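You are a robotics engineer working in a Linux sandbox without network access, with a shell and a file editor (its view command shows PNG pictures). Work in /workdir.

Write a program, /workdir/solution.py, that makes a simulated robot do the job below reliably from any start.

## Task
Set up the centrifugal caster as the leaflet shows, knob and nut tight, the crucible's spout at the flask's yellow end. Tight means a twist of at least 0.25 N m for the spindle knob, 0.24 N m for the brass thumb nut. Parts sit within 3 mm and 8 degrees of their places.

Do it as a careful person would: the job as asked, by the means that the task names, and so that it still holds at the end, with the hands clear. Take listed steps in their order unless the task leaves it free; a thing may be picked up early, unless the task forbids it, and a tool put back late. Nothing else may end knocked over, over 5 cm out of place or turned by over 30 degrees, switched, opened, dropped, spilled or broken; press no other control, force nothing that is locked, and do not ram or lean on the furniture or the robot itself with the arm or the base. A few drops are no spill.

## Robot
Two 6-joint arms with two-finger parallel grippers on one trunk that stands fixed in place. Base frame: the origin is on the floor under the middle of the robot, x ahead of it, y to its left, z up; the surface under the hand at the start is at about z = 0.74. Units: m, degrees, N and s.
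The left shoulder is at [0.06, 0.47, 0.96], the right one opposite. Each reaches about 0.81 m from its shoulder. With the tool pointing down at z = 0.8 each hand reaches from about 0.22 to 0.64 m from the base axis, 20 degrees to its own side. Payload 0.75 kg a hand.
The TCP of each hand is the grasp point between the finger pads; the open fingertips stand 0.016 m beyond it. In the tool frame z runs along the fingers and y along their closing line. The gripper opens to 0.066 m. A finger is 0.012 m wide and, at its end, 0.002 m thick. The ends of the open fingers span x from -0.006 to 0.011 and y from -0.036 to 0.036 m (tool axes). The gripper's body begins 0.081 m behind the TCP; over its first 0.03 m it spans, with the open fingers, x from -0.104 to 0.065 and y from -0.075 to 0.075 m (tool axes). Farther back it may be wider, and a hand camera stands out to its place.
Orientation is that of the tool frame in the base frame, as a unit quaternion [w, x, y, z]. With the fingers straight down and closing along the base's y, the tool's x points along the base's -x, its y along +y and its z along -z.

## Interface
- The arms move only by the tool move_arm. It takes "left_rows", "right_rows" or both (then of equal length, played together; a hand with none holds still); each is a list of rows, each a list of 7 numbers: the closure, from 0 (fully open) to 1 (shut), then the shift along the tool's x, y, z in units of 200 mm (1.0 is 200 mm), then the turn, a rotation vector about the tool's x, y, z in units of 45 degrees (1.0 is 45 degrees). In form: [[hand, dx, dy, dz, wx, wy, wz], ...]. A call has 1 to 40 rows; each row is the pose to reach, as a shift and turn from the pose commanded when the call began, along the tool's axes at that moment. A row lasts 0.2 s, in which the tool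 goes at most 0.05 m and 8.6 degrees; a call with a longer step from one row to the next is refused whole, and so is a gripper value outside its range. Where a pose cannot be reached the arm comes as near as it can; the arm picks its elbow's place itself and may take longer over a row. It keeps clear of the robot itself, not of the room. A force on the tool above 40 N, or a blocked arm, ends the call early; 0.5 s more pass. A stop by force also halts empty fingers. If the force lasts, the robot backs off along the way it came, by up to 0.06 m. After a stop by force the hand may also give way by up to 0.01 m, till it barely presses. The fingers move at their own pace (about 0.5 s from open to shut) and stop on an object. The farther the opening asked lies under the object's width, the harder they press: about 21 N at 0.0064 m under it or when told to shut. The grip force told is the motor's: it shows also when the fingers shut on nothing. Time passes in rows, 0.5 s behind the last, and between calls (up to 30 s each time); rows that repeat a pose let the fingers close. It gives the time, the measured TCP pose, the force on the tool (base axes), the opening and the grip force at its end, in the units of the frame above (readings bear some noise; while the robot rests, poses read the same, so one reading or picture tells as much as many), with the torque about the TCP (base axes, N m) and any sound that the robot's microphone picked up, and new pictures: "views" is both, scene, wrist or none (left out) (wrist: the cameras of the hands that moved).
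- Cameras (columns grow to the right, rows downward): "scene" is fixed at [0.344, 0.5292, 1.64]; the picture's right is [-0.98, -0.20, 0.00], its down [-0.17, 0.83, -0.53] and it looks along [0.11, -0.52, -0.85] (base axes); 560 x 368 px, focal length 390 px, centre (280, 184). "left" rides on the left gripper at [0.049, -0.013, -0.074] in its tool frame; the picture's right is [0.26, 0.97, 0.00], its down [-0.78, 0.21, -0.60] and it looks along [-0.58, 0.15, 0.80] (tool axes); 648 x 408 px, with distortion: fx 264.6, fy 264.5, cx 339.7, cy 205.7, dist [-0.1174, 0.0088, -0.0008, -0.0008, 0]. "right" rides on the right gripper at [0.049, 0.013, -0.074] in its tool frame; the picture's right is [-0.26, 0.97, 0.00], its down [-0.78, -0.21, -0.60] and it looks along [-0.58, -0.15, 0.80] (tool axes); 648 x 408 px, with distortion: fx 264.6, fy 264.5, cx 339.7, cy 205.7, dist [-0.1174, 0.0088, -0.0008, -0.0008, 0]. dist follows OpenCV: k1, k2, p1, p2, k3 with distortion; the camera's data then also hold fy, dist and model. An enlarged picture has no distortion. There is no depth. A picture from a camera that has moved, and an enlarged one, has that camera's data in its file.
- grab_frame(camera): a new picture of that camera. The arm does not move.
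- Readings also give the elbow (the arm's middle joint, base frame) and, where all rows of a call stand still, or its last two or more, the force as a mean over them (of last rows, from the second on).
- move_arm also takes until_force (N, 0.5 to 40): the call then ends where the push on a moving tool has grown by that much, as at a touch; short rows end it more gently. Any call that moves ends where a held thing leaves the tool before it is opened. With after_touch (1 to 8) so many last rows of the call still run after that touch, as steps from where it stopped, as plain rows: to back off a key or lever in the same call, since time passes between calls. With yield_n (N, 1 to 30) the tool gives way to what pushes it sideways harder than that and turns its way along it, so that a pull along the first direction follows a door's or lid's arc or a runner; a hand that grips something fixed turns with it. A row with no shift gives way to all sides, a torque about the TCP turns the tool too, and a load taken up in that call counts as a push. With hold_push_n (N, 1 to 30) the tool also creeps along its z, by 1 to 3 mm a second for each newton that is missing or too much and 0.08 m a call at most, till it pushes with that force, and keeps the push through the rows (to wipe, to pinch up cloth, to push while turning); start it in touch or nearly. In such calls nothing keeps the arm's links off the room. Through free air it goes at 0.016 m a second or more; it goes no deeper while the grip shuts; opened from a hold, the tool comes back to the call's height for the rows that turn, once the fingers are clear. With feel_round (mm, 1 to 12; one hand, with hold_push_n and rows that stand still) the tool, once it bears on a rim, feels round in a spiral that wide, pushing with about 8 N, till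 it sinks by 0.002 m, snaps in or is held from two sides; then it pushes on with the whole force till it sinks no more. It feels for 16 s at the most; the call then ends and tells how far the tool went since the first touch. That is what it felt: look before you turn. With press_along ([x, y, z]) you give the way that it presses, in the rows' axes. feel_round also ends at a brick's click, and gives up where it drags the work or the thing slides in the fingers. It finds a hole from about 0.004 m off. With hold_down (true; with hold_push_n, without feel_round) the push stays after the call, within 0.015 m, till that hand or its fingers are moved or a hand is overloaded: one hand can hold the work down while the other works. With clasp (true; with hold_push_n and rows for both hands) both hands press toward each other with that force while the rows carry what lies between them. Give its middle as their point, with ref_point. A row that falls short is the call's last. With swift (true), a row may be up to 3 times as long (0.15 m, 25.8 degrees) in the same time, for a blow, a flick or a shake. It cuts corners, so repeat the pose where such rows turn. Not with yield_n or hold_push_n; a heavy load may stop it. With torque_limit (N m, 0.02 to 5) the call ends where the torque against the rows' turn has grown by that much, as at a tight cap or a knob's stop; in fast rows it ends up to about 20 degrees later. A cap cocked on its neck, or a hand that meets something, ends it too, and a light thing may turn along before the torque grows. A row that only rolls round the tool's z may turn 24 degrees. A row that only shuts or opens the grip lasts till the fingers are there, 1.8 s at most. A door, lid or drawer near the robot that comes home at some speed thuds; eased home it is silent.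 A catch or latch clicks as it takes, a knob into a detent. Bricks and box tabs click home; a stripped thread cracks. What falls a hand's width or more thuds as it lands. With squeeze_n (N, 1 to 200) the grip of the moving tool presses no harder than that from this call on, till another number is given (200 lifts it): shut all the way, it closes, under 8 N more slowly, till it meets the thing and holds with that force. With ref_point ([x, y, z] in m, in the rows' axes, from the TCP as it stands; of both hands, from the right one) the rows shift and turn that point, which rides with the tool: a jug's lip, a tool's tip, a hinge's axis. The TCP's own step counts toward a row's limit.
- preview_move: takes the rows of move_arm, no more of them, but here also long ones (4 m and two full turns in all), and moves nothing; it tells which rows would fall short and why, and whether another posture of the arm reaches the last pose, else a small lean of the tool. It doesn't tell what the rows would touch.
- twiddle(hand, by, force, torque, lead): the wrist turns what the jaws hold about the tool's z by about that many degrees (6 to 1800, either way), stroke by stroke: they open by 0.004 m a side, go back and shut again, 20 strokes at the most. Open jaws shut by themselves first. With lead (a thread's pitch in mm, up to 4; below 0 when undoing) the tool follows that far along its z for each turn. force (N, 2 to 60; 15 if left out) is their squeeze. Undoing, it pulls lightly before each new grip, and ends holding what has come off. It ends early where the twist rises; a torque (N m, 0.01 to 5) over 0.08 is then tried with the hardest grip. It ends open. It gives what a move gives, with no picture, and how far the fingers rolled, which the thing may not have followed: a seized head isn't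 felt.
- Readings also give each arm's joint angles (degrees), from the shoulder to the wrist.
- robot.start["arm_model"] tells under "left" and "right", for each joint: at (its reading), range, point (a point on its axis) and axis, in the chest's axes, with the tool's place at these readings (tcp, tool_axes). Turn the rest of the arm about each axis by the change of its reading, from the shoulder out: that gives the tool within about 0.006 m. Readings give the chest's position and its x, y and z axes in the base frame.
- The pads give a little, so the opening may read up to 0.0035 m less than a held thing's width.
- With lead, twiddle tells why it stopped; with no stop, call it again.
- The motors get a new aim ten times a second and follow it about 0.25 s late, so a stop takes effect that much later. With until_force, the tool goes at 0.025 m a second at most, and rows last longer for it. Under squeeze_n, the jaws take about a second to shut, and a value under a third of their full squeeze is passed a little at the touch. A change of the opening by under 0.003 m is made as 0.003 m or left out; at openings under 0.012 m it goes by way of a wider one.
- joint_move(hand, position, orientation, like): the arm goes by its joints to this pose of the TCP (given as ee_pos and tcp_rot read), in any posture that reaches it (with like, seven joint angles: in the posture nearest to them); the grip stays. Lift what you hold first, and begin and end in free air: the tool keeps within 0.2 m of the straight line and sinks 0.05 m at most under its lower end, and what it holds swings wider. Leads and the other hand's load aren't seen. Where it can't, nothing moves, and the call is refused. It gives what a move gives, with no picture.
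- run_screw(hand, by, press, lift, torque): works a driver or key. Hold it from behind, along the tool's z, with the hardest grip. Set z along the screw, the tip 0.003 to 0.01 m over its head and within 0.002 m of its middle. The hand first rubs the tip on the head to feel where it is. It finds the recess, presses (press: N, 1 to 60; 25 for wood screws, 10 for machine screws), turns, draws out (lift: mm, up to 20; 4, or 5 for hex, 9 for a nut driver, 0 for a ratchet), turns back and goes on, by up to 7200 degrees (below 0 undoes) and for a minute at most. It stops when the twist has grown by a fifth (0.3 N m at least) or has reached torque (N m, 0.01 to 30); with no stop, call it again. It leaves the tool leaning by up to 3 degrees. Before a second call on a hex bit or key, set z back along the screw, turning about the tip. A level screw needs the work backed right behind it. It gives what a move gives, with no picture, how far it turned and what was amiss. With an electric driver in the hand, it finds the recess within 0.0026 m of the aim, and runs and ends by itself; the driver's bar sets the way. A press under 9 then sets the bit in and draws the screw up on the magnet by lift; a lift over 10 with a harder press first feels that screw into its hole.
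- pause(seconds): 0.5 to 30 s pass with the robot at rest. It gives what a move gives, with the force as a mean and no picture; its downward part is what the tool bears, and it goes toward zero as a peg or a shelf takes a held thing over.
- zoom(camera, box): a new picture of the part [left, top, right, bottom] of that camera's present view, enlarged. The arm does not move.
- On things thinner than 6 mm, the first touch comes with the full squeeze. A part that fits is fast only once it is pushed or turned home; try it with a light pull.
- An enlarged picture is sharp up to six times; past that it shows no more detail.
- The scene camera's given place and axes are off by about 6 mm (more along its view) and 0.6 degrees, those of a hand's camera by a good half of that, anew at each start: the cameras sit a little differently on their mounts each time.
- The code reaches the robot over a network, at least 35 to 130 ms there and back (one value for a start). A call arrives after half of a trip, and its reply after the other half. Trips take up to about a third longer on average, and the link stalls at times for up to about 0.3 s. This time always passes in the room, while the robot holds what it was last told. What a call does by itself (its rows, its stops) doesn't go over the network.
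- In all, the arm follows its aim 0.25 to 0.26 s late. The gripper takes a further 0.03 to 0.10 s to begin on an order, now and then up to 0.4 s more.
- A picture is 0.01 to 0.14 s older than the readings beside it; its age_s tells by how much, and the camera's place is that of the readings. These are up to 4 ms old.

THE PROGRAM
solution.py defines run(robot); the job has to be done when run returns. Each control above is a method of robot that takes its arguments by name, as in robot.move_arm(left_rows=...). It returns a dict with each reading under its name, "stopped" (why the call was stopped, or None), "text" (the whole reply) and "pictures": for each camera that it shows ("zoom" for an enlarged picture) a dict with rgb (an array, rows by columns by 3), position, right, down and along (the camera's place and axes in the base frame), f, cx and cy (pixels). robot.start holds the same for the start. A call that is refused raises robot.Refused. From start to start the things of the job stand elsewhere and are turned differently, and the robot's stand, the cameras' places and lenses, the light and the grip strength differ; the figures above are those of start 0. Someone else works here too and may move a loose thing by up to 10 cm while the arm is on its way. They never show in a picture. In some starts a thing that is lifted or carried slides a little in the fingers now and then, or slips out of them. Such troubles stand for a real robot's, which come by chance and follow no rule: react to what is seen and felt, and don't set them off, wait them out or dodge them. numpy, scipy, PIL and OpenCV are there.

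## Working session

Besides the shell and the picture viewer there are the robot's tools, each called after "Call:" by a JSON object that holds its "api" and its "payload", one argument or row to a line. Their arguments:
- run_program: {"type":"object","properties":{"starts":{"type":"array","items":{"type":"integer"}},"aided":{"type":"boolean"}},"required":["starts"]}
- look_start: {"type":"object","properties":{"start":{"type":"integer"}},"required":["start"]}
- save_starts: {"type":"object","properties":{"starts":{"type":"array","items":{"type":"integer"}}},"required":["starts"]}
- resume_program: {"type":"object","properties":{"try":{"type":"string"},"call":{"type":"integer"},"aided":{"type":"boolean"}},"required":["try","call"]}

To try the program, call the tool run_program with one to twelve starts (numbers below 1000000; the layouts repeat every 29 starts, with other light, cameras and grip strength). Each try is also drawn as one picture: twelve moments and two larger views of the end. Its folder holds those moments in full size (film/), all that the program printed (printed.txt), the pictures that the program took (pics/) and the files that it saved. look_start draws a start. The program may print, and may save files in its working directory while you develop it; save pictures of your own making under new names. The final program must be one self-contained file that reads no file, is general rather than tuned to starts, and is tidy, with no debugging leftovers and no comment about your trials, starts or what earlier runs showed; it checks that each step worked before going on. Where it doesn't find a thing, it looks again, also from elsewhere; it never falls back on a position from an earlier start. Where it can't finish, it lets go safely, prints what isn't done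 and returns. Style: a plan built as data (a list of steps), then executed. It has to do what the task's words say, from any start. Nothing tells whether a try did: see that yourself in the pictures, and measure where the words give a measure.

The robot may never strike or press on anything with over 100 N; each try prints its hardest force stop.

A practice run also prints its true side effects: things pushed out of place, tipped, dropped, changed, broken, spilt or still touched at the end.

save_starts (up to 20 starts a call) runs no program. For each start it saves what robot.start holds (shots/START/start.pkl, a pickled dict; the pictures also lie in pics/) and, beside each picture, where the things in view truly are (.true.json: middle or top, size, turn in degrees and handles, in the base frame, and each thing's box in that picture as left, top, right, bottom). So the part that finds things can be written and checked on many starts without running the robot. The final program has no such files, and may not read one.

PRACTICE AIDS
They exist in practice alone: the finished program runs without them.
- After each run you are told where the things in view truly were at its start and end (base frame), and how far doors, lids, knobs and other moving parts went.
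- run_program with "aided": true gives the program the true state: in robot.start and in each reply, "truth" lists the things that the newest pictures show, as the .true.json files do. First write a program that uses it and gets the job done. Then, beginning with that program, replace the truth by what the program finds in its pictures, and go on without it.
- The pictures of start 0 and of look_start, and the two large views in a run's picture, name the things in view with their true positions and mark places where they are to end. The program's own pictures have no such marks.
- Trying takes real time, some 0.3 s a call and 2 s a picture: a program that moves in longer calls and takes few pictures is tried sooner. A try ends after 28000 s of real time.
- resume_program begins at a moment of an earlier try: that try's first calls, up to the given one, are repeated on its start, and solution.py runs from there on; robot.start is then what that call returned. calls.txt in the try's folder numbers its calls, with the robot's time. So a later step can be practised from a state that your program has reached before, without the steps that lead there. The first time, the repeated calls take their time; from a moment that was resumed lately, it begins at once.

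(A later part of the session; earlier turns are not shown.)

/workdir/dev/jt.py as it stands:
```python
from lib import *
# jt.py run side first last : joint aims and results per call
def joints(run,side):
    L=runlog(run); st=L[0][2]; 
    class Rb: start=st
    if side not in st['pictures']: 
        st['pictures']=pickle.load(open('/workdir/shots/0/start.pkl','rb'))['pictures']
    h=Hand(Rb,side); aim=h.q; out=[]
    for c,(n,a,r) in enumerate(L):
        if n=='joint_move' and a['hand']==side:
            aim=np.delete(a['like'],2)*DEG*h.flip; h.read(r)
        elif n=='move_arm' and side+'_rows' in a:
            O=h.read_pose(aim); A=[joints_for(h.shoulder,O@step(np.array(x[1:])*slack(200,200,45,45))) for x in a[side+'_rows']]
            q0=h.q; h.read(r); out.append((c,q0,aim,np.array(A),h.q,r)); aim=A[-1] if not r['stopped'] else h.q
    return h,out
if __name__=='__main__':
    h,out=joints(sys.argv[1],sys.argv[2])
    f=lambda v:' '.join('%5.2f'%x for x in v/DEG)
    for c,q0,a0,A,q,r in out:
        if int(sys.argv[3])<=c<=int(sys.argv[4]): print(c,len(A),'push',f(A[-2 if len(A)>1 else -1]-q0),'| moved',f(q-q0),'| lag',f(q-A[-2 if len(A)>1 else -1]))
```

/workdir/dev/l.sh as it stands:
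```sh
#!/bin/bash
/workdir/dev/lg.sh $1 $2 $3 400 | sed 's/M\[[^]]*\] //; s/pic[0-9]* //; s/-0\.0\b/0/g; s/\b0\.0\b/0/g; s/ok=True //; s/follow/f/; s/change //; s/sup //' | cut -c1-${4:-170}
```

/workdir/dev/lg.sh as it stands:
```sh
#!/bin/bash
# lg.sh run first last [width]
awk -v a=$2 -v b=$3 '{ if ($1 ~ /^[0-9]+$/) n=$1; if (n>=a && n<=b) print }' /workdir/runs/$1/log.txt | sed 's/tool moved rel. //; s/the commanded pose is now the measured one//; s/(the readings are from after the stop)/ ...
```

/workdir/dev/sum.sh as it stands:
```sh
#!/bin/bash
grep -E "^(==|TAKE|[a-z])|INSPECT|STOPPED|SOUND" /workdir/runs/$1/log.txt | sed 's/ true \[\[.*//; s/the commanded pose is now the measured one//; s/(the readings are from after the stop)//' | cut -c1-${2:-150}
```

Call:
{"api": "run_program", "payload": {
  "starts": [57,61,49,42,46,47,51,53,54,56,60,62],
  "aided": true
}}

```text
start 57: the program ran to its end; ended at 1312 s after 739 calls; force stops 0; side effects: none; picture: runs/031_start57/film.png
truly, at the start (base frame, m): caster arm middle [0.35, 0.144, 0.773], turned -114.0 degrees; spindle collar middle [0.463, 0.365, 0.745], turned 126.0 degrees; large counterweight middle [0.636, 0.412, 0.746], turned -65.0 degrees; large counterweight middle [0.559, 0.299, 0.746], turned 62.0 degrees; small counterweight middle [0.626, 0.199, 0.746], turned -123.0 degrees; crucible carriage middle [0.562, -0.006, 0.748], turned -77.0 degrees; crucible middle [0.316, -0.095, 0.758], turned -1.0 degrees; flask cradle middle [0.602, -0.132, 0.752], turned 166.0 degrees; plaster flask middle [0.45, -0.147, 0.771], turned -75.0 degrees; spindle knob middle [0.343, 0.349, 0.75], turned -173.0 degrees; brass thumb nut middle [0.28, 0.4, 0.747], turned 31.0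 degrees; flask rest middle [0.45, -0.147, 0.746], turned -75.0 degrees; pink wax ring middle [0.35, -0.315, 0.765], turned 0.0 degrees; pink wax ring middle [0.4, -0.315, 0.765], turned 0.0 degrees; pink wax ring middle [0.45, -0.315, 0.765], turned 0.0 degrees; green wax ring middle [0.5, -0.315, 0.764], turned 0.0 degrees
truly, at the end (base frame, m): caster arm middle [0.505, 0.138, 0.835], turned -90.0 degrees; spindle collar middle [0.506, 0.155, 0.819], turned 126.0 degrees; large counterweight middle [0.507, 0.274, 0.832], turned -92.0 degrees; large counterweight middle [0.506, 0.275, 0.82], turned 0.0 degrees; small counterweight middle [0.506, 0.274, 0.844], turned -112.0 degrees; crucible carriage middle [0.506, 0.086, 0.822], turned -90.0 degrees; crucible middle [0.505, 0.078, 0.84], turned -90.0 degrees; flask cradle middle [0.505, 0.012, 0.826], turned 89.0 degrees; plaster flask middle [0.505, 0.011, 0.848], turned 179.0 degrees; spindle knob middle [0.505, 0.155, 0.834], turned 151.0 degrees; brass thumb nut middle [0.506, 0.274, 0.857], turned -2.0 degrees; pink wax ring middle [0.35, -0.415, 0.765], turned 0.0 degrees; green wax ring middle [0.35, -0.365, 0.764], turned 0.0 degrees; green wax ring middle [0.4, -0.415, 0.764], turned 0.0 degrees; pink wax ring middle [0.35, -0.315, 0.765], turned 0.0 degrees; blue wax ring middle [0.4, -0.365, 0.764], turned 0.0 degrees
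steps 16/16 calls 739 pics 227 t=1312 real 2590 cpu 87

start 61: the program ran to its end; ended at 1319 s after 798 calls; force stops 0; side effects: none; picture: runs/031_start61/film.png
truly, at the start (base frame, m): caster arm middle [0.34, -0.01, 0.773], turned -89.0 degrees; spindle collar middle [0.346, 0.231, 0.745], turned 115.0 degrees; large counterweight middle [0.654, 0.14, 0.746], turned -96.0 degrees; large counterweight middle [0.474, 0.161, 0.746], turned 143.0 degrees; small counterweight middle [0.576, 0.281, 0.746], turned 9.0 degrees; crucible carriage middle [0.573, -0.195, 0.748], turned 32.0 degrees; crucible middle [0.365, -0.325, 0.758], turned 0.0 degrees; flask cradle middle [0.512, -0.379, 0.752], turned 63.0 degrees; plaster flask middle [0.471, -0.182, 0.771], turned -100.0 degrees; spindle knob middle [0.395, 0.298, 0.75], turned -69.0 degrees; brass thumb nut middle [0.322, 0.324, 0.747], turned 12.0 degrees; flask rest middle [0.471, -0.181, 0.746], turned -100.0 degrees
truly, at the end (base frame, m): caster arm middle [0.554, -0.011, 0.835], turned -91.0 degrees; spindle collar middle [0.556, 0.005, 0.819], turned -148.0 degrees; large counterweight middle [0.557, 0.125, 0.832], turned -135.0 degrees; large counterweight middle [0.556, 0.124, 0.82], turned -178.0 degrees; small counterweight middle [0.557, 0.125, 0.844], turned 23.0 degrees; crucible carriage middle [0.554, -0.064, 0.822], turned -91.0 degrees; crucible middle [0.555, -0.071, 0.84], turned -91.0 degrees; flask cradle middle [0.553, -0.137, 0.826], turned -91.0 degrees; plaster flask middle [0.553, -0.136, 0.848], turned 179.0 degrees; spindle knob middle [0.555, 0.005, 0.834], turned -20.0 degrees; brass thumb nut middle [0.556, 0.125, 0.857], turned 58.0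 degrees; pink wax ring middle [0.4, -0.465, 0.765], turned 0.0 degrees; green wax ring middle [0.4, -0.515, 0.764], turned 0.0 degrees; pink wax ring middle [0.45, -0.465, 0.765], turned 0.0 degrees; blue wax ring middle [0.45, -0.515, 0.764], turned 0.0 degrees; pink wax ring middle [0.4, -0.565, 0.765], turned 0.0 degrees
steps 16/16 calls 798 pics 233 t=1319 real 2636 cpu 78

start 49: the program ran to its end; ended at 1247 s after 747 calls; force stops 0; side effects: none; picture: runs/031_start49/film.png
truly, at the start (base frame, m): caster arm middle [0.345, 0.015, 0.773], turned -83.0 degrees; spindle collar middle [0.354, 0.286, 0.745], turned -103.0 degrees; large counterweight middle [0.438, 0.119, 0.746], turned 96.0 degrees; large counterweight middle [0.598, 0.269, 0.746], turned -101.0 degrees; small counterweight middle [0.542, 0.184, 0.746], turned 98.0 degrees; crucible carriage middle [0.592, -0.127, 0.748], turned 101.0 degrees; crucible middle [0.466, -0.232, 0.758], turned -146.0 degrees; flask cradle middle [0.477, -0.103, 0.752], turned -56.0 degrees; plaster flask middle [0.653, -0.266, 0.771], turned -114.0 degrees; spindle knob middle [0.492, 0.354, 0.75], turned 13.0 degrees; brass thumb nut middle [0.414, 0.322, 0.747], turned -29.0 degrees; pink wax ring middle [0.4, -0.415, 0.765], turned 0.0 degrees; pink wax ring middle [0.45, -0.415, 0.765], turned 0.0 degrees; pink wax ring middle [0.5, -0.415, 0.765], turned 0.0 degrees; green wax ring middle [0.4, -0.465, 0.764], turned 0.0 degrees; blue wax ring middle [0.45, -0.465, 0.764], turned 0.0 degrees
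truly, at the end (base frame, m): caster arm middle [0.555, 0.038, 0.835], turned -90.0 degrees; spindle collar middle [0.556, 0.054, 0.819], turned 148.0 degrees; large counterweight middle [0.555, 0.174, 0.832], turned 107.0 degrees; large counterweight middle [0.555, 0.174, 0.82], turned -78.0 degrees; small counterweight middle [0.555, 0.174, 0.844], turned 81.0 degrees; crucible carriage middle [0.555, -0.013, 0.822], turned 91.0 degrees; crucible middle [0.556, -0.02, 0.84], turned -87.0 degrees; flask cradle middle [0.554, -0.087, 0.826], turned -90.0 degrees; plaster flask middle [0.554, -0.087, 0.848], turned -180.0 degrees; spindle knob middle [0.555, 0.055, 0.834], turned -136.0 degrees; brass thumb nut middle [0.555, 0.174, 0.857], turned -108.0 degrees; green wax ring middle [0.4, -0.465, 0.764], turned 0.0 degrees; pink wax ring middle [0.4, -0.415, 0.765], turned 0.0 degrees; pink wax ring middle [0.4, -0.515, 0.765], turned 0.0 degrees; pink wax ring middle [0.45, -0.415, 0.765], turned 0.0 degrees; blue wax ring middle [0.45, -0.465, 0.764], turned 0.0 degrees
[68] make room for arm: the carriage is not where it was
[351] fit large weight: the large weight is not where it was
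[673] fit flask: the flask is not where it was
steps 16/16 calls 747 pics 240 t=1247 real 2487 cpu 105

start 42: the program ran to its end; ended at 1291 s after 771 calls; force stops 0; side effects: none; picture: runs/031_start42/film.png
truly, at the start (base frame, m): caster arm middle [0.328, 0.098, 0.773], turned 88.0 degrees; spindle collar middle [0.613, 0.086, 0.745], turned 174.0 degrees; large counterweight middle [0.456, 0.256, 0.746], turned -30.0 degrees; large counterweight middle [0.544, 0.26, 0.746], turned 35.0 degrees; small counterweight middle [0.637, 0.252, 0.746], turned -66.0 degrees; crucible carriage middle [0.511, -0.089, 0.748], turned -103.0 degrees; crucible middle [0.311, -0.162, 0.758], turned 74.0 degrees; flask cradle middle [0.643, -0.137, 0.752], turned 145.0 degrees; plaster flask middle [0.47, -0.245, 0.771], turned -110.0 degrees; spindle knob middle [0.422, 0.359, 0.75], turned -73.0 degrees; brass thumb nut middle [0.35, 0.341, 0.747], turned -49.0 degrees; flask rest middle [0.47, -0.245, 0.746], turned -110.0 degrees
truly, at the end (base frame, m): caster arm middle [0.505, 0.039, 0.835], turned -90.0 degrees; spindle collar middle [0.506, 0.056, 0.819], turned 164.0 degrees; large counterweight middle [0.506, 0.175, 0.82], turned -37.0 degrees; large counterweight middle [0.505, 0.175, 0.832], turned 73.0 degrees; small counterweight middle [0.505, 0.175, 0.844], turned -77.0 degrees; crucible carriage middle [0.506, -0.013, 0.822], turned -90.0 degrees; crucible middle [0.506, -0.021, 0.84], turned -90.0 degrees; flask cradle middle [0.506, -0.087, 0.826], turned 91.0 degrees; plaster flask middle [0.506, -0.086, 0.848], turned -179.0 degrees; spindle knob middle [0.505, 0.055, 0.834], turned 75.0 degrees; brass thumb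 nut middle [0.505, 0.175, 0.857], turned -112.0 degrees; green wax ring middle [0.35, -0.465, 0.764], turned 0.0 degrees; pink wax ring middle [0.35, -0.415, 0.765], turned 0.0 degrees; pink wax ring middle [0.35, -0.515, 0.765], turned 0.0 degrees; pink wax ring middle [0.4, -0.415, 0.765], turned 0.0 degrees; blue wax ring middle [0.4, -0.465, 0.764], turned 0.0 degrees
steps 16/16 calls 771 pics 225 t=1291 real 2621 cpu 84

start 46: the program ran to its end; ended at 1388 s after 600 calls; force stops 0; side effects: caster arm on the floor; picture: runs/031_start46/film.png
truly, at the start (base frame, m): caster arm middle [0.379, 0.044, 0.773], turned 97.0 degrees; spindle collar middle [0.643, 0.117, 0.745], turned -166.0 degrees; large counterweight middle [0.503, 0.187, 0.746], turned -50.0 degrees; large counterweight middle [0.382, 0.267, 0.746], turned -87.0 degrees; small counterweight middle [0.626, 0.243, 0.746], turned 32.0 degrees; crucible carriage middle [0.357, -0.324, 0.748], turned -177.0 degrees; crucible middle [0.368, -0.228, 0.758], turned 25.0 degrees; flask cradle middle [0.558, -0.096, 0.752], turned 136.0 degrees; plaster flask middle [0.552, -0.248, 0.771], turned -79.0 degrees; spindle knob middle [0.461, 0.272, 0.75], turned -92.0 degrees; brass thumb nut middle [0.369, 0.366, 0.747], turned 148.0 degrees; flask rest middle [0.552, -0.248, 0.746], turned -79.0 degrees; pink wax ring middle [0.4, -0.415, 0.765], turned 0.0 degrees; pink wax ring middle [0.45, -0.415, 0.765], turned 0.0 degrees; pink wax ring middle [0.5, -0.415, 0.765], turned 0.0 degrees; green wax ring middle [0.4, -0.465, 0.764], turned 0.0 degrees
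truly, at the end (base frame, m): caster arm middle [0.084, 0.272, 0.033], turned 155.0 degrees; spindle collar middle [0.663, 0.084, 0.745], turned 171.0 degrees; large counterweight middle [0.45, 0.183, 0.746], turned -86.0 degrees; large counterweight middle [0.382, 0.267, 0.746], turned -87.0 degrees; small counterweight middle [0.626, 0.243, 0.746], turned 32.0 degrees; crucible carriage middle [0.357, -0.324, 0.748], turned -177.0 degrees; crucible middle [0.368, -0.228, 0.758], turned 25.0 degrees; plaster flask middle [0.552, -0.248, 0.771], turned -79.0 degrees; spindle knob middle [0.461, 0.272, 0.75], turned -92.0 degrees; brass thumb nut middle [0.369, 0.366, 0.747], turned 148.0 degrees; green wax ring middle [0.4, -0.465, 0.764], turned 0.0 degrees; pink wax ring middle [0.4, -0.415, 0.765], turned 0.0 degrees; pink wax ring middle [0.4, -0.515, 0.765], turned 0.0 degrees; blue wax ring middle [0.45, -0.465, 0.764], turned 0.0 degrees; green wax ring middle [0.45, -0.515, 0.764], turned 0.0 degrees; pink wax ring middle [0.45, -0.415, 0.765], turned 0.0 degrees
[77] make room for arm: the fingers missed the collar
[130] fit arm: the left arm stopped: stopped in row 6 (left hand): the held thing left the tool; the comm
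[252] fit arm: no arm is to be seen
[310] fit arm: no arm is to be seen
[368] fit arm: no arm is to be seen
[426] fit arm: no arm is to be seen
[484] fit arm: no arm is to be seen
[542] fit arm: no arm is to be seen
[600] fit arm: no arm is to be seen
RuntimeError: too many troubles

start 47: the program ran to its end; ended at 1224 s after 673 calls; force stops 0; side effects: none; picture: runs/031_start47/film.png
truly, at the start (base frame, m): caster arm middle [0.393, -0.146, 0.773], turned 8.0 degrees; spindle collar middle [0.435, 0.144, 0.745], turned 172.0 degrees; large counterweight middle [0.344, 0.125, 0.746], turned 15.0 degrees; large counterweight middle [0.279, -0.015, 0.746], turned -146.0 degrees; small counterweight middle [0.461, 0.203, 0.746], turned -5.0 degrees; crucible carriage middle [0.476, -0.38, 0.748], turned 155.0 degrees; crucible middle [0.37, -0.281, 0.758], turned -134.0 degrees; flask cradle middle [0.285, -0.319, 0.752], turned 77.0 degrees; plaster flask middle [0.519, -0.273, 0.771], turned -94.0 degrees; spindle knob middle [0.374, 0.282, 0.75], turned 77.0 degrees; brass thumb nut middle [0.26, 0.225, 0.747], turned -46.0 degrees; flask rest middle [0.52, -0.272, 0.746], turned -94.0 degrees; pink wax ring middle [0.4, -0.465, 0.765], turned 0.0 degrees; green wax ring middle [0.45, -0.465, 0.764], turned 0.0 degrees; pink wax ring middle [0.35, -0.465, 0.765], turned 0.0 degrees; green wax ring middle [0.5, -0.465, 0.764], turned 0.0 degrees
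truly, at the end (base frame, m): caster arm middle [0.455, -0.011, 0.835], turned -90.0 degrees; spindle collar middle [0.455, 0.004, 0.819], turned -133.0 degrees; large counterweight middle [0.454, 0.125, 0.82], turned 19.0 degrees; large counterweight middle [0.454, 0.124, 0.832], turned -121.0 degrees; small counterweight middle [0.454, 0.124, 0.844], turned 12.0 degrees; crucible carriage middle [0.456, -0.064, 0.822], turned -90.0 degrees; crucible middle [0.455, -0.072, 0.84], turned -90.0 degrees; flask cradle middle [0.456, -0.138, 0.826], turned 90.0 degrees; plaster flask middle [0.456, -0.137, 0.848], turned -180.0 degrees; spindle knob middle [0.455, 0.005, 0.834], turned 90.0 degrees; brass thumb nut middle [0.454, 0.125, 0.857], turned -145.0 degrees; pink wax ring middle [0.3, -0.465, 0.765], turned 0.0 degrees; pink wax ring middle [0.35, -0.465, 0.765], turned 0.0 degrees; green wax ring middle [0.3, -0.515, 0.764], turned 0.0 degrees; blue wax ring middle [0.35, -0.515, 0.764], turned 0.0 degrees; pink wax ring middle [0.4, -0.465, 0.765], turned 0.0 degrees
[56] make room for arm: the collar is not where it was
steps 16/16 calls 673 pics 210 t=1224 real 2428 cpu 90

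start 51: the program ran to its end; ended at 1267 s after 722 calls; force stops 0; side effects: none; picture: runs/031_start51/film.png
truly, at the start (base frame, m): caster arm middle [0.25, 0.011, 0.773], turned 103.0 degrees; spindle collar middle [0.44, 0.104, 0.745], turned 113.0 degrees; large counterweight middle [0.592, 0.243, 0.746], turned 48.0 degrees; large counterweight middle [0.369, 0.092, 0.746], turned -158.0 degrees; small counterweight middle [0.563, 0.142, 0.746], turned 98.0 degrees; crucible carriage middle [0.252, -0.225, 0.748], turned -36.0 degrees; crucible middle [0.289, -0.44, 0.758], turned -158.0 degrees; flask cradle middle [0.345, -0.248, 0.752], turned -63.0 degrees; plaster flask middle [0.533, -0.293, 0.771], turned -109.0 degrees; spindle knob middle [0.378, 0.246, 0.75], turned -166.0 degrees; brass thumb nut middle [0.287, 0.211, 0.747], turned 93.0 degrees; flask rest middle [0.533, -0.292, 0.746], turned -109.0 degrees; pink wax ring middle [0.35, -0.515, 0.765], turned 0.0 degrees; pink wax ring middle [0.4, -0.515, 0.765], turned 0.0 degrees; pink wax ring middle [0.3, -0.515, 0.765], turned 0.0 degrees; green wax ring middle [0.45, -0.515, 0.764], turned 0.0 degrees
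truly, at the end (base frame, m): caster arm middle [0.455, -0.061, 0.835], turned -90.0 degrees; spindle collar middle [0.456, -0.045, 0.819], turned 83.0 degrees; large counterweight middle [0.455, 0.076, 0.832], turned 30.0 degrees; large counterweight middle [0.454, 0.075, 0.82], turned -149.0 degrees; small counterweight middle [0.455, 0.075, 0.844], turned 106.0 degrees; crucible carriage middle [0.456, -0.113, 0.822], turned 90.0 degrees; crucible middle [0.456, -0.121, 0.84], turned -90.0 degrees; flask cradle middle [0.457, -0.186, 0.826], turned -90.0 degrees; plaster flask middle [0.457, -0.187, 0.848], turned -180.0 degrees; spindle knob middle [0.455, -0.045, 0.834], turned -130.0 degrees; brass thumb nut middle [0.454, 0.075, 0.857], turned 61.0 degrees; pink wax ring middle [0.3, -0.515, 0.765], turned 0.0 degrees; pink wax ring middle [0.35, -0.515, 0.765], turned 0.0 degrees; green wax ring middle [0.3, -0.565, 0.764], turned 0.0 degrees; pink wax ring middle [0.4, -0.515, 0.765], turned 0.0 degrees; blue wax ring middle [0.35, -0.565, 0.764], turned 0.0 degrees
steps 16/16 calls 722 pics 221 t=1267 real 2503 cpu 88

start 53: the program ran to its end; ended at 1191 s after 665 calls; force stops 0; side effects: none; picture: runs/031_start53/film.png
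truly, at the start (base frame, m): caster arm middle [0.303, -0.15, 0.773], turned -90.0 degrees; spindle collar middle [0.288, 0.065, 0.745], turned 57.0 degrees; large counterweight middle [0.361, 0.12, 0.746], turned 50.0 degrees; large counterweight middle [0.379, 0.034, 0.746], turned -79.0 degrees; small counterweight middle [0.575, -0.149, 0.746], turned -26.0 degrees; crucible carriage middle [0.31, -0.394, 0.748], turned 85.0 degrees; crucible middle [0.392, -0.459, 0.758], turned -130.0 degrees; flask cradle middle [0.401, -0.241, 0.752], turned 0.0 degrees; plaster flask middle [0.459, -0.354, 0.771], turned -73.0 degrees; spindle knob middle [0.448, 0.192, 0.75], turned 111.0 degrees; brass thumb nut middle [0.26, 0.162, 0.747], turned -154.0 degrees; flask rest middle [0.458, -0.354, 0.746], turned -73.0 degrees; pink wax ring middle [0.35, -0.565, 0.765], turned 0.0 degrees; pink wax ring middle [0.4, -0.565, 0.765], turned 0.0 degrees; pink wax ring middle [0.3, -0.565, 0.765], turned 0.0 degrees; green wax ring middle [0.45, -0.565, 0.764], turned 0.0 degrees
truly, at the end (base frame, m): caster arm middle [0.455, -0.111, 0.835], turned -89.0 degrees; spindle collar middle [0.456, -0.095, 0.819], turned 37.0 degrees; large counterweight middle [0.454, 0.025, 0.832], turned 100.0 degrees; large counterweight middle [0.455, 0.025, 0.82], turned -76.0 degrees; small counterweight middle [0.454, 0.026, 0.844], turned -61.0 degrees; crucible carriage middle [0.456, -0.162, 0.822], turned 91.0 degrees; crucible middle [0.457, -0.17, 0.84], turned -89.0 degrees; flask cradle middle [0.457, -0.237, 0.826], turned 93.0 degrees; plaster flask middle [0.457, -0.237, 0.848], turned -177.0 degrees; spindle knob middle [0.455, -0.095, 0.834], turned 99.0 degrees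; brass thumb nut middle [0.454, 0.025, 0.857], turned -91.0 degrees; pink wax ring middle [0.3, -0.565, 0.765], turned 0.0 degrees; pink wax ring middle [0.35, -0.565, 0.765], turned 0.0 degrees; pink wax ring middle [0.4, -0.565, 0.765], turned 0.0 degrees; green wax ring middle [0.3, -0.615, 0.764], turned 0.0 degrees; blue wax ring middle [0.35, -0.615, 0.764], turned 0.0 degrees
steps 16/16 calls 665 pics 209 t=1191 real 2437 cpu 77

start 54: the program ran to its end; ended at 1258 s after 734 calls; force stops 0; side effects: none; picture: runs/031_start54/film.png
truly, at the start (base frame, m): caster arm middle [0.308, -0.007, 0.773], turned -97.0 degrees; spindle collar middle [0.315, 0.221, 0.745], turned -9.0 degrees; large counterweight middle [0.456, 0.305, 0.746], turned 46.0 degrees; large counterweight middle [0.507, 0.215, 0.746], turned 163.0 degrees; small counterweight middle [0.398, -0.053, 0.746], turned -38.0 degrees; crucible carriage middle [0.461, -0.174, 0.748], turned -24.0 degrees; crucible middle [0.3, -0.289, 0.758], turned -84.0 degrees; flask cradle middle [0.544, -0.078, 0.752], turned 61.0 degrees; plaster flask middle [0.645, -0.224, 0.771], turned -60.0 degrees; spindle knob middle [0.533, 0.33, 0.75], turned 82.0 degrees; brass thumb nut middle [0.325, 0.308, 0.747], turned -124.0 degrees; pink wax ring middle [0.35, -0.415, 0.765], turned 0.0 degrees
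truly, at the end (base frame, m): caster arm middle [0.505, 0.039, 0.835], turned -90.0 degrees; spindle collar middle [0.505, 0.055, 0.819], turned -92.0 degrees; large counterweight middle [0.506, 0.174, 0.832], turned 31.0 degrees; large counterweight middle [0.506, 0.175, 0.82], turned 164.0 degrees; small counterweight middle [0.506, 0.174, 0.844], turned -47.0 degrees; crucible carriage middle [0.506, -0.013, 0.822], turned 90.0 degrees; crucible middle [0.505, -0.018, 0.84], turned -90.0 degrees; flask cradle middle [0.505, -0.087, 0.826], turned -91.0 degrees; plaster flask middle [0.505, -0.087, 0.848], turned 179.0 degrees; spindle knob middle [0.505, 0.055, 0.834], turned -44.0 degrees; brass thumb nut middle [0.506, 0.175, 0.857], turned 175.0 degrees; pink wax ring middle [0.35, -0.415, 0.765], turned 0.0 degrees; green wax ring middle [0.35, -0.465, 0.764], turned 0.0 degrees; pink wax ring middle [0.4, -0.415, 0.765], turned 0.0 degrees; blue wax ring middle [0.4, -0.465, 0.764], turned 0.0 degrees; pink wax ring middle [0.35, -0.515, 0.765], turned 0.0 degrees
[370] fit small weight: the small weight is not where it was
steps 16/16 calls 734 pics 227 t=1258 real 2487 cpu 91

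start 56: the program ran to its end; ended at 1300 s after 744 calls; force stops 0; side effects: none; picture: runs/031_start56/film.png
truly, at the start (base frame, m): caster arm middle [0.386, -0.021, 0.773], turned -84.0 degrees; spindle collar middle [0.618, 0.322, 0.745], turned 26.0 degrees; large counterweight middle [0.422, 0.199, 0.746], turned 160.0 degrees; large counterweight middle [0.59, 0.201, 0.746], turned 142.0 degrees; small counterweight middle [0.375, 0.393, 0.746], turned 65.0 degrees; crucible carriage middle [0.595, -0.089, 0.748], turned -159.0 degrees; crucible middle [0.391, -0.294, 0.758], turned -153.0 degrees; flask cradle middle [0.483, -0.169, 0.752], turned 83.0 degrees; plaster flask middle [0.669, -0.249, 0.771], turned -52.0 degrees; spindle knob middle [0.523, 0.299, 0.75], turned -55.0 degrees; brass thumb nut middle [0.401, 0.298, 0.747], turned 117.0 degrees
truly, at the end (base frame, m): caster arm middle [0.555, 0.039, 0.835], turned -90.0 degrees; spindle collar middle [0.555, 0.054, 0.819], turned -47.0 degrees; large counterweight middle [0.555, 0.174, 0.82], turned 165.0 degrees; large counterweight middle [0.555, 0.174, 0.832], turned 134.0 degrees; small counterweight middle [0.555, 0.174, 0.844], turned -53.0 degrees; crucible carriage middle [0.555, -0.013, 0.822], turned -90.0 degrees; crucible middle [0.556, -0.02, 0.84], turned -89.0 degrees; flask cradle middle [0.555, -0.087, 0.826], turned 90.0 degrees; plaster flask middle [0.555, -0.088, 0.848], turned 180.0 degrees; spindle knob middle [0.555, 0.055, 0.834], turned -27.0 degrees; brass thumb nut middle [0.555, 0.175, 0.857], turned 16.0 degrees; green wax ring middle [0.4, -0.465, 0.764], turned 0.0 degrees; pink wax ring middle [0.4, -0.415, 0.765],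 turned 0.0 degrees; pink wax ring middle [0.4, -0.515, 0.765], turned 0.0 degrees; pink wax ring middle [0.45, -0.415, 0.765], turned 0.0 degrees; blue wax ring middle [0.45, -0.465, 0.764], turned 0.0 degrees
[676] fit flask: the flask is not where it was
steps 16/16 calls 744 pics 239 t=1300 real 2530 cpu 118

start 60: the program ran to its end; ended at 1199 s after 716 calls; force stops 0; side effects: none; picture: runs/031_start60/film.png
truly, at the start (base frame, m): caster arm middle [0.284, -0.031, 0.773], turned -94.0 degrees; spindle collar middle [0.316, 0.186, 0.745], turned 69.0 degrees; large counterweight middle [0.529, 0.252, 0.746], turned 173.0 degrees; large counterweight middle [0.636, 0.137, 0.746], turned 3.0 degrees; small counterweight middle [0.522, 0.16, 0.746], turned 54.0 degrees; crucible carriage middle [0.435, -0.234, 0.748], turned 167.0 degrees; crucible middle [0.465, -0.322, 0.758], turned 72.0 degrees; flask cradle middle [0.393, -0.113, 0.752], turned 89.0 degrees; plaster flask middle [0.605, -0.212, 0.771], turned -115.0 degrees; spindle knob middle [0.339, 0.29, 0.75], turned -39.0 degrees; brass thumb nut middle [0.394, 0.182, 0.747], turned 41.0 degrees; flask rest middle [0.606, -0.212, 0.746], turned -115.0 degrees; pink wax ring middle [0.35, -0.465, 0.765], turned 0.0 degrees; pink wax ring middle [0.4, -0.465, 0.765], turned 0.0 degrees; pink wax ring middle [0.45, -0.465, 0.765], turned 0.0 degrees; green wax ring middle [0.5, -0.465, 0.764], turned 0.0 degrees
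truly, at the end (base frame, m): caster arm middle [0.506, -0.011, 0.835], turned -90.0 degrees; spindle collar middle [0.506, 0.004, 0.819], turned -32.0 degrees; large counterweight middle [0.506, 0.125, 0.82], turned 150.0 degrees; large counterweight middle [0.505, 0.124, 0.832], turned -10.0 degrees; small counterweight middle [0.505, 0.124, 0.844], turned 32.0 degrees; crucible carriage middle [0.506, -0.063, 0.822], turned -90.0 degrees; crucible middle [0.507, -0.071, 0.84], turned -90.0 degrees; flask cradle middle [0.506, -0.137, 0.826], turned 93.0 degrees; plaster flask middle [0.506, -0.138, 0.848], turned -177.0 degrees; spindle knob middle [0.505, 0.005, 0.834], turned 102.0 degrees; brass thumb nut middle [0.505, 0.125, 0.857], turned -29.0 degrees; pink wax ring middle [0.35, -0.465, 0.765], turned 0.0 degrees; green wax ring middle [0.35, -0.515, 0.764], turned 0.0 degrees; pink wax ring middle [0.4, -0.465, 0.765], turned 0.0 degrees; blue wax ring middle [0.4, -0.515, 0.764], turned 0.0 degrees; pink wax ring middle [0.35, -0.565, 0.765], turned 0.0 degrees
[62] make room for arm: the small weight is not where it was
[135] fit collar: the left arm stopped: stopped in row 10 (left hand): the held thing left the tool; the com
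steps 16/16 calls 716 pics 224 t=1198 real 2422 cpu 93

start 62: the program ran to its end; ended at 1199 s after 683 calls; force stops 0; side effects: none; picture: runs/031_start62/film.png
truly, at the start (base frame, m): caster arm middle [0.244, -0.024, 0.773], turned -98.0 degrees; spindle collar middle [0.446, 0.256, 0.745], turned -66.0 degrees; large counterweight middle [0.471, 0.171, 0.746], turned -82.0 degrees; large counterweight middle [0.347, 0.107, 0.746], turned 145.0 degrees; small counterweight middle [0.37, 0.271, 0.746], turned -114.0 degrees; crucible carriage middle [0.414, -0.223, 0.748], turned 111.0 degrees; crucible middle [0.307, -0.272, 0.758], turned -110.0 degrees; flask cradle middle [0.292, -0.368, 0.752], turned -126.0 degrees; plaster flask middle [0.523, -0.23, 0.771], turned -119.0 degrees; spindle knob middle [0.487, 0.329, 0.75], turned 119.0 degrees; brass thumb nut middle [0.232, 0.291, 0.747], turned -29.0 degrees; flask rest middle [0.524, -0.229, 0.746], turned -119.0 degrees; leaflet middle [0.671, 0.051, 0.873], turned -94.0 degrees; pink wax ring middle [0.35, -0.465, 0.765], turned 0.0 degrees
truly, at the end (base frame, m): caster arm middle [0.455, -0.011, 0.835], turned -90.0 degrees; spindle collar middle [0.455, 0.006, 0.819], turned -36.0 degrees; large counterweight middle [0.455, 0.125, 0.832], turned -90.0 degrees; large counterweight middle [0.455, 0.125, 0.82], turned 149.0 degrees; small counterweight middle [0.455, 0.126, 0.844], turned -127.0 degrees; crucible carriage middle [0.455, -0.062, 0.822], turned 90.0 degrees; crucible middle [0.454, -0.07, 0.84], turned -90.0 degrees; flask cradle middle [0.455, -0.136, 0.826], turned -90.0 degrees; plaster flask middle [0.455, -0.134, 0.848], turned -180.0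 degrees; spindle knob middle [0.455, 0.005, 0.834], turned 73.0 degrees; brass thumb nut middle [0.455, 0.125, 0.857], turned 53.0 degrees; pink wax ring middle [0.3, -0.465, 0.765], turned 0.0 degrees; pink wax ring middle [0.35, -0.465, 0.765], turned 0.0 degrees; green wax ring middle [0.3, -0.515, 0.764], turned 0.0 degrees; blue wax ring middle [0.35, -0.515, 0.764], turned 0.0 degrees; pink wax ring middle [0.4, -0.465, 0.765], turned 0.0 degrees
steps 16/16 calls 683 pics 215 t=1199 real 2479 cpu 79
```

```bash
cd /workdir && dev/sum.sh 031_start46 | head -20; dev/l.sh 031_start46 60 135 230
```

```text
== DONE locate base: call 15 t=23.5
== DONE find parts: call 46 t=74.7
TAKE large weight l cost 0.2 w52 lean 12 cant 0 slant 0 at (514.7 205.5 740.0) to (460.0 200.0 740.0)
TAKE collar l cost 1.1 w32 lean 36 cant -7 slant 0 at (658.1 140.1 740.0) to (340.0 -125.0 740.0)
make room for the arm: the fingers missed the collar
== RECOVER: call 77 t=129.2
TAKE cradle r cost 0.9 w40 lean 16 cant 0 slant 0 at (579.2 -75.7 740.0) to (320.0 -25.0 740.0)
== DONE make room for arm: call 98 t=167.8
TAKE arm l cost 3.2 w40 lean 12 cant 0 slant 0 at (398.4 42.6 740.0) to (320.0 175.0 740.0)
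TAKE arm l cost 5.2 w40 lean 40 cant 4 slant 0 at (321.0 173.3 740.1) to (571.5 75.2 802.0)
   STOPPED move_arm stopped in row 6 (left hand): the held thing left the tool; 
   SOUND heard: thud, thud, thud
fit the arm: the left arm stopped: stopped in row 6 (left hand): the held thing left the tool; 
== RECOVER: call 130 t=225.4
fit the arm: no arm is to be seen
== RECOVER: call 252 t=523.4
fit the arm: no arm is to be seen
== RECOVER: call 310 t=667.7
fit the arm: no arm is to be seen
== RECOVER: call 368 t=814.0
  60 l held large weight 0.96/167 (0 0 0)(0 0 0) at (459.7 199.0 758.0) tilt 0 true [[0.448, 0.183, 0.764] y-86.0 t0 z[0.757, 0.77]] [[0.382, 0.267, 0.746] y-87.0 t0 z[0.74, 0.752]]
  61 l f 5 to (461.1 198.2 755.6) miss (0.8 0 1.9)(0 -0.2 0) F(0.1 1.0 1.3) gap 51.3/26.3
  62 l grip 62 F(2.0 0.3 -0.8) gap 62.3/0.1
  63 l f 3 to (462.7 198.0 787.8) miss (-0.6 0.4 -1.9)(0.2 0.3 0.2) F(2.0 -1.1 -0.6) gap 62.3/0.1
  64 l large weight 0.98/180 (0.8 0.6 -0.1)(0.1 -0.1 -0.2)
TAKE collar l cost 1.1 w32 lean 36 cant -7 slant 0 at (658.1 140.1 740.0) to (340.0 -125.0 740.0)
  65 l grip 42 F(3.0 -2.8 -1.0) gap 42.3/0
  66 l f 13 to (656.7 143.1 821.2) miss (-0.6 0.1 0.4)(0 0.2 0) F(-8.0 4.2 -1.0) gap 42.3/0
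  67 l collar 0.94/107 (0.9 -0.4 0.4)(0.1 -0.1 0)
  68 l f 4 to (656.0 143.7 785.2) miss (1.2 -0.5 1.4)(-0.1 -0.2 0.2) F(6.4 -2.6 -0.1) gap 42.3/0.2
  69 l collar 0.95/103 (0.2 0.5 0)(0.1 0 0)
  70 l f 3 to (655.8 143.3 765.2) miss (0.3 0.3 -1.5)(0.2 0 0.2) F(10.5 -3.3 -3.0) gap 42.3/0
  71 l collar 0.98/101 (0.2 -0.1 0.2)(0 0 0)
  72 l f 2 to (655.7 143.4 761.1) miss (0.4 -0.7 2.3)(-0.3 -0.1 0.2) F(2.8 -1.1 -0.4) gap 42.3/0.1
  73 l f 1 to (655.7 143.4 761.1) miss (0.7 -0.7 2.4)(-0.2 -0.2 0.2) F(-6.5 3.1 0) gap 42.3/0
  74 l f 1 to (655.7 143.4 761.1) miss (0.3 -0.1 2.6)(0.1 -0.1 -0.1) F(1.8 -0.7 -0.1) gap 42.3/0
  75 l f 1 to (655.7 143.4 761.1) miss (0.9 -0.5 2.4)(0 -0.2 -0.2) F(6.2 -2.5 -0.2) gap 42.3/0.5
  76 l f 1 to (655.7 143.4 761.1) miss (0.8 -0.3 2.2)(-0.3 0 0.3) F(-4.9 1.9 2.7) gap 42.3/0.2
  77 l grip 0 F(1.0 -0.3 -0.6) gap 0/19.3
make room for the arm: the fingers missed the collar
== RECOVER: call 77 t=129.2
  78 l grip 12 F(1.7 -0.2 -0.3) gap 11.9/0
  79 l f 6 to (656.1 143.1 823.4) miss (-0.3 0.9 -4.1)(0.1 0.1 0.1) F(10.0 -4.5 -0.6) gap 11.9/0.1
TAKE cradle r cost 0.9 w40 lean 16 cant 0 slant 0 at (579.2 -75.7 740.0) to (320.0 -25.0 740.0)
  80 r grip 50 F(-0.7 0.1 -1.0) gap 49.9/0.1
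  81 l f 20 to (280.0 420.0 1060.0) miss (-0.5 0.5 -1.3)(0.1 0.1 -0.1) F(0.9 -0.2 1.0) gap 11.9/0.1
  82 r f 20 to (570.3 -85.7 818.8) miss (1.3 0.6 1.4)(0.3 -0.2 0) F(6.6 5.3 0.3) gap 49.9/0
  83 r cradle 0.96/327 (1.7 2.1 -0.6)(-0.2 0.1 0.1)
  84 r f 4 to (568.3 -87.8 782.8) miss (0.9 -0.9 2.1)(0 -0.1 -0.2) F(3.9 3.4 -0.3) gap 49.9/0.1
  85 r cradle 0.93/327 (-0.1 0 0.1)(0 0 0)
  86 r f 3 to (568.3 -87.8 762.8) miss (1.4 -0.2 0.8)(0 -0.2 -0.2) F(6.4 4.7 -0.7) gap 49.9/0
  87 r cradle 0.88/270 (-0.3 0.3 -0.2)(0 0 0)
  88 r f 2 to (568.6 -88.1 758.8) miss (-0.1 -0.8 0.7)(-0.2 0.1 -0.1) F(-6.3 -4.3 -0.2) gap 49.9/0.1
  89 r grip 0 F(-1.1 -0.2 -0.7) gap 39.4/26.0
  90 r f 3 to (569.5 -87.7 782.5) miss (-0.5 -0.8 -4.1)(-0.3 0.1 0.2) F(7.9 4.5 -2.0) gap 39.4/25.8
  91 r held cradle 0.85/260 (-1.3 0 0.6)(-0.1 -0.3 0.2) at (577.1 -78.2 757.5) tilt 0.1 true [[0.558, -0.096, 0.77] y137.0 t0 z[0.757, 0.782]]
  92 r f 5 to (568.0 -88.3 858.3) miss (-1.3 -1.0 -4.0)(-0.1 0.3 0.1) F(-3.3 -2.8 -1.9) gap 39.4/25.6
  93 r f 15 to (320.0 -38.7 780.8) miss (0.5 0.6 0.4)(0.1 -0.2 -0.1) F(1.9 3.1 -1.4) gap 39.4/26.2
  94 r held cradle 0.87/253 (0.6 0 0.6)(-0.1 2.3 0) at (319.2 -25.0 760.2) tilt 2.2 true [[0.301, -0.04, 0.772] y179.0 t2 z[0.759, 0.786]]
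  95 r f 6 to (320.0 -39.1 759.0) miss (-0.9 1.6 2.1)(0.3 -0.1 0.2) F(0.7 1.1 -0.9) gap 39.4/25.8
  96 r grip 50 F(-0.6 0.3 -0.7) gap 50.5/0
  97 r f 3 to (319.2 -37.5 791.1) miss (-0.6 1.3 -1.6)(0.1 0.3 0.3) F(2.5 4.8 -1.5) gap 50.5/0
  98 r cradle 0.93/327 (1.6 0.3 -0.2)(0.1 0 -0.1)
== DONE make room for arm: call 98 t=167.8
TAKE arm l cost 3.2 w40 lean 12 cant 0 slant 0 at (398.4 42.6 740.0) to (320.0 175.0 740.0)
  99 l grip 54 F(1.5 -0.2 0) gap 54.2/0.1
  100 r f 23 to (280.0 -420.0 1060.0) miss (-0.7 -0.1 0.5)(0.2 -0.1 0) F(-1.3 0.6 -0.9) gap 50.5/0.1
  101 l f 20 to (394.9 64.9 817.5) miss (-1.3 0.8 -2.9)(0.4 0.3 -0.2) F(-1.5 1.4 -1.2) gap 54.2/0
  102 l arm 0.82/342 (0 0.4 -0.8)(0 -0.1 0.4)
  103 l f 4 to (394.7 64.7 781.5) miss (0.3 0.3 -1.6)(0.1 0 -0.3) F(-0.2 1.0 -1.3) gap 54.2/0.1
  104 l arm 0.85/370 (0.1 0 -0.4)(0 0 0.1)
  105 l f 2 to (394.6 64.8 761.6) miss (-0.7 0.8 -1.1)(0.2 0.2 0) F(0.3 -0.5 -0.6) gap 54.2/0
  106 l arm 0.88/393 (0.1 0.3 0.2)(0 0 0)
  107 l f 2 to (394.6 64.5 757.6) miss (-0.3 0.2 -0.5)(0.1 0 0) F(-1.8 2.8 -0.8) gap 54.2/0
  108 l grip 0 F(-0.5 1.8 -0.2) gap 40.0/25.7
  109 l f 3 to (394.5 64.9 779.1) miss (0.5 -1.6 -2.2)(-0.1 0 0) F(1.8 -1.5 -6.3) gap 40.0/26.3
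  110 l held arm 0.90/421 (0.7 0 0.1)(-0.1 -0.1 0) at (397.6 40.5 760.2) tilt 0.2 true [[0.379, 0.042, 0.793] y97.0 t0 z[0.759, 0.827]]
  111 l f 2 to (394.2 62.8 817.3) miss (0.3 -1.3 -0.9)(-0.2 0.1 0.2) F(-1.2 1.1 -6.7) gap 40.0/26.2
  112 l f 12 to (320.0 197.4 777.3) miss (1.4 -0.1 -0.2)(0.1 0 0) F(-0.2 1.1 -6.1) gap 40.0/26.1
  113 l held arm 0.89/422 (0 -0.2 -0.1)(0.7 -0.2 -0.1) at (320.3 174.3 760.2) tilt 0.8 true [[0.309, 0.179, 0.792] y89.0 t0 z[0.759, 0.825]]
  114 l f 6 to (320.0 197.4 755.2) miss (0.6 -0.9 3.1)(-0.3 -0.1 -0.2) F(0.2 1.6 -5.8) gap 40.0/26.0
  115 l grip 50 F(-1.2 2.0 -0.2) gap 49.9/0.1
  116 l f 4 to (322.2 195.8 788.3) miss (-0.4 0.8 -1.6)(0.2 0 -0.1) F(-0.4 1.4 -2.2) gap 49.9/0.1
  117 l arm 0.89/368 (1.0 0.5 -1.1)(0.1 0 -0.2)
TAKE arm l cost 5.2 w40 lean 40 cant 4 slant 0 at (321.0 173.3 740.1) to (571.5 75.2 802.0)
  118 l grip 54 F(-3.0 1.6 -1.0) gap 53.9/0.1
  120 l f 39 to (321.6 193.5 820.0) miss (-1.6 0.1 0.3)(0.1 0.3 -0.2) F(1.0 -1.8 -0.3) gap 53.9/0.1
  121 l arm 0.84/466 (-0.5 0.8 -1.9)(0 -0.2 -0.2)
  122 l f 4 to (321.8 192.7 784.1) miss (-0.3 -0.1 0.9)(0.1 0.1 -0.2) F(0.7 -1.4 -0.1) gap 53.9/0
  123 l arm 0.89/428 (-0.1 0.3 0.4)(-0.2 -0.3 0)
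  124 l f 3 to (322.2 191.9 764.1) miss (-0.7 0.4 0.2)(0.2 -0.1 -0.1) F(-0.1 0.2 0) gap 53.9/0
  125 l arm 0.96/436 (0.3 -0.1 0)(-0.1 0 0)
  126 l f 2 to (322.0 191.9 760.2) miss (-0.2 -0.4 -0.6)(-0.2 0.1 0) F(-0.4 -0.1 -0.8) gap 53.9/0
  127 l grip 0 F(-1.7 3.9 0.1) gap 40.3/26.3
  128 l f 3 to (321.7 191.6 781.7) miss (-0.8 1.0 0.6)(0.5 0.2 0.3) F(-1.5 3.1 -6.8) gap 40.3/26.1
  129 l held arm 0.96/457 (1.4 0.2 0.1)(-0.1 0.2 0.1) at (319.8 172.8 762.4) tilt 0.7 true [[0.308, 0.178, 0.796] y89.0 t1 z[0.761, 0.83]]
   STOPPED move_arm stopped in row 6 (left hand): the held thing left the tool; 
   SOUND heard: thud, thud, thud
  130 l f 4 to (320.5 193.5 843.0) miss (1.4 -0.2 6.1)(-0.1 -0.4 0) F(-2.4 2.0 -0.3) gap 0/20.9
fit the arm: the left arm stopped: stopped in row 6 (left hand): the held thing left the tool; 
== RECOVER: call 130 t=225.4
  131 l grip 12 F(-0.3 0.5 -0.1) gap 11.9/0.1
  132 JUMP
  133 r grip 62 F(-0.8 -0.6 -1.2) gap 62.6/0
  134 l grip 66 F(1.1 -3.7 -1.7) gap 66.1/0
  135 l f 26 to (220.0 120.0 1020.0) miss (0 1.1 0.7)(-0.1 0.2 0) F(-0.4 -1.7 1.2) gap 66.1/0
```

```bash
cd /workdir && ls runs/031_start46 runs/031_start46/film | head -40; grep -n "^13[0-9]\|^12[89]" runs/031_start46/calls.txt | cut -c1-200; ls runs/031_start46/pics | sed -n 45,60p; cat dev/shows.py | head -30; cat dev/t50.py
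```

```text
runs/031_start46:
calls.txt
film
film.png
log.pkl
log.txt
pics
printed.txt
solution.py
state_130.pkl
state_15.pkl
state_252.pkl
state_310.pkl
state_368.pkl
state_426.pkl
state_46.pkl
state_484.pkl
state_542.pkl
state_77.pkl
state_98.pkl

runs/031_start46/film:
00_0s.png
01_40s.png
02_94s.png
03_136s.png
04_200s.png
05_326s.png
06_456s.png
07_717s.png
08_845s.png
09_992s.png
10_1231s.png
11_1388s.png
128:128 222.9 s move_arm
129:129 223.1 s zoom
130:130 225.4 s move_arm
131:131 226.5 s move_arm
132:132 227.3 s joint_move
133:133 228.4 s move_arm
134:134 229.7 s move_arm
135:135 235.9 s move_arm
136:136 236.1 s grab_frame
137:137 236.2 s zoom
138:138 240.9 s move_arm
139:139 241.0 s grab_frame
035_zoom.json
035_zoom.png
036_zoom.json
036_zoom.png
038_zoom.json
038_zoom.png
041_left.json
041_left.png
042_zoom.json
042_zoom.png
043_zoom.json
043_zoom.png
044_zoom.json
044_zoom.png
045_zoom.json
045_zoom.png
import sys,os,cv2,numpy as np
# shows.py run:call ...
from lib import *
ims=[];Ls={}
for a in sys.argv[1:]:
    run,c=a.split(':'); run=glob.glob(f'/workdir/runs/{run}')[0].split('/')[-1]
    if run not in Ls: Ls[run]=runlog(run)
    L=Ls[run]; c=int(c)
    while 'file' not in L[c][2]: c-=1
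    r=L[c][2]; d=load(r['file'])
    if 'fits' in r and not os.environ.get('RAW'):
        T,mount,bs,gap=r['fits'][-1]; pic=Picture(d,mount)
        im=draw(pic,T,[Body(*b) for b in bs]+[Body('jaws',np.eye(4),True,jaws_shape(round(gap/MM,1)))],s=1,gain=1.25)
    else: im=np.clip(d['rgb'][...,::-1]*1.25,0,255).astype(np.uint8)
    im=cv2.resize(im,(648,408)) if im.shape[:2]!=(408,648) else im.copy()
    cv2.putText(im,f'{run[9:]}:{c}',(5,20),0,0.7,(0,0,255),2); ims.append(im)
k=1 if len(ims)==1 else 2 if len(ims)<5 else 3
while len(ims)%k: ims.append(ims[0]*0)
im=np.vstack([np.hstack(ims[i:i+k]) for i in range(0,len(ims),k)])
if k==3: im=cv2.resize(im,None,fx=.75,fy=.75,interpolation=cv2.INTER_AREA)
cv2.imwrite('/workdir/dev/a.png',im)
from jt import *
for a in sys.argv[1:]:
  run,side,*cs=a.split(':')
  h,out=joints(run,side)
  for c,q0,a0,A,q,r in out:
    if str(c) in cs:
        print(run,c,'q0',(q0/DEG).round(1),'end',(q/DEG).round(1),'last aim',(A[-1]/DEG).round(1),'effort',round(h.effort(q,0),2)); print(' q1',(A[:,1]/DEG).round(0),'\n q2',(A[:,2]/DEG).round(0)); print('  ',[l for l in r['text'].split('\n') if 'reach' in l or 'short' in l])
```

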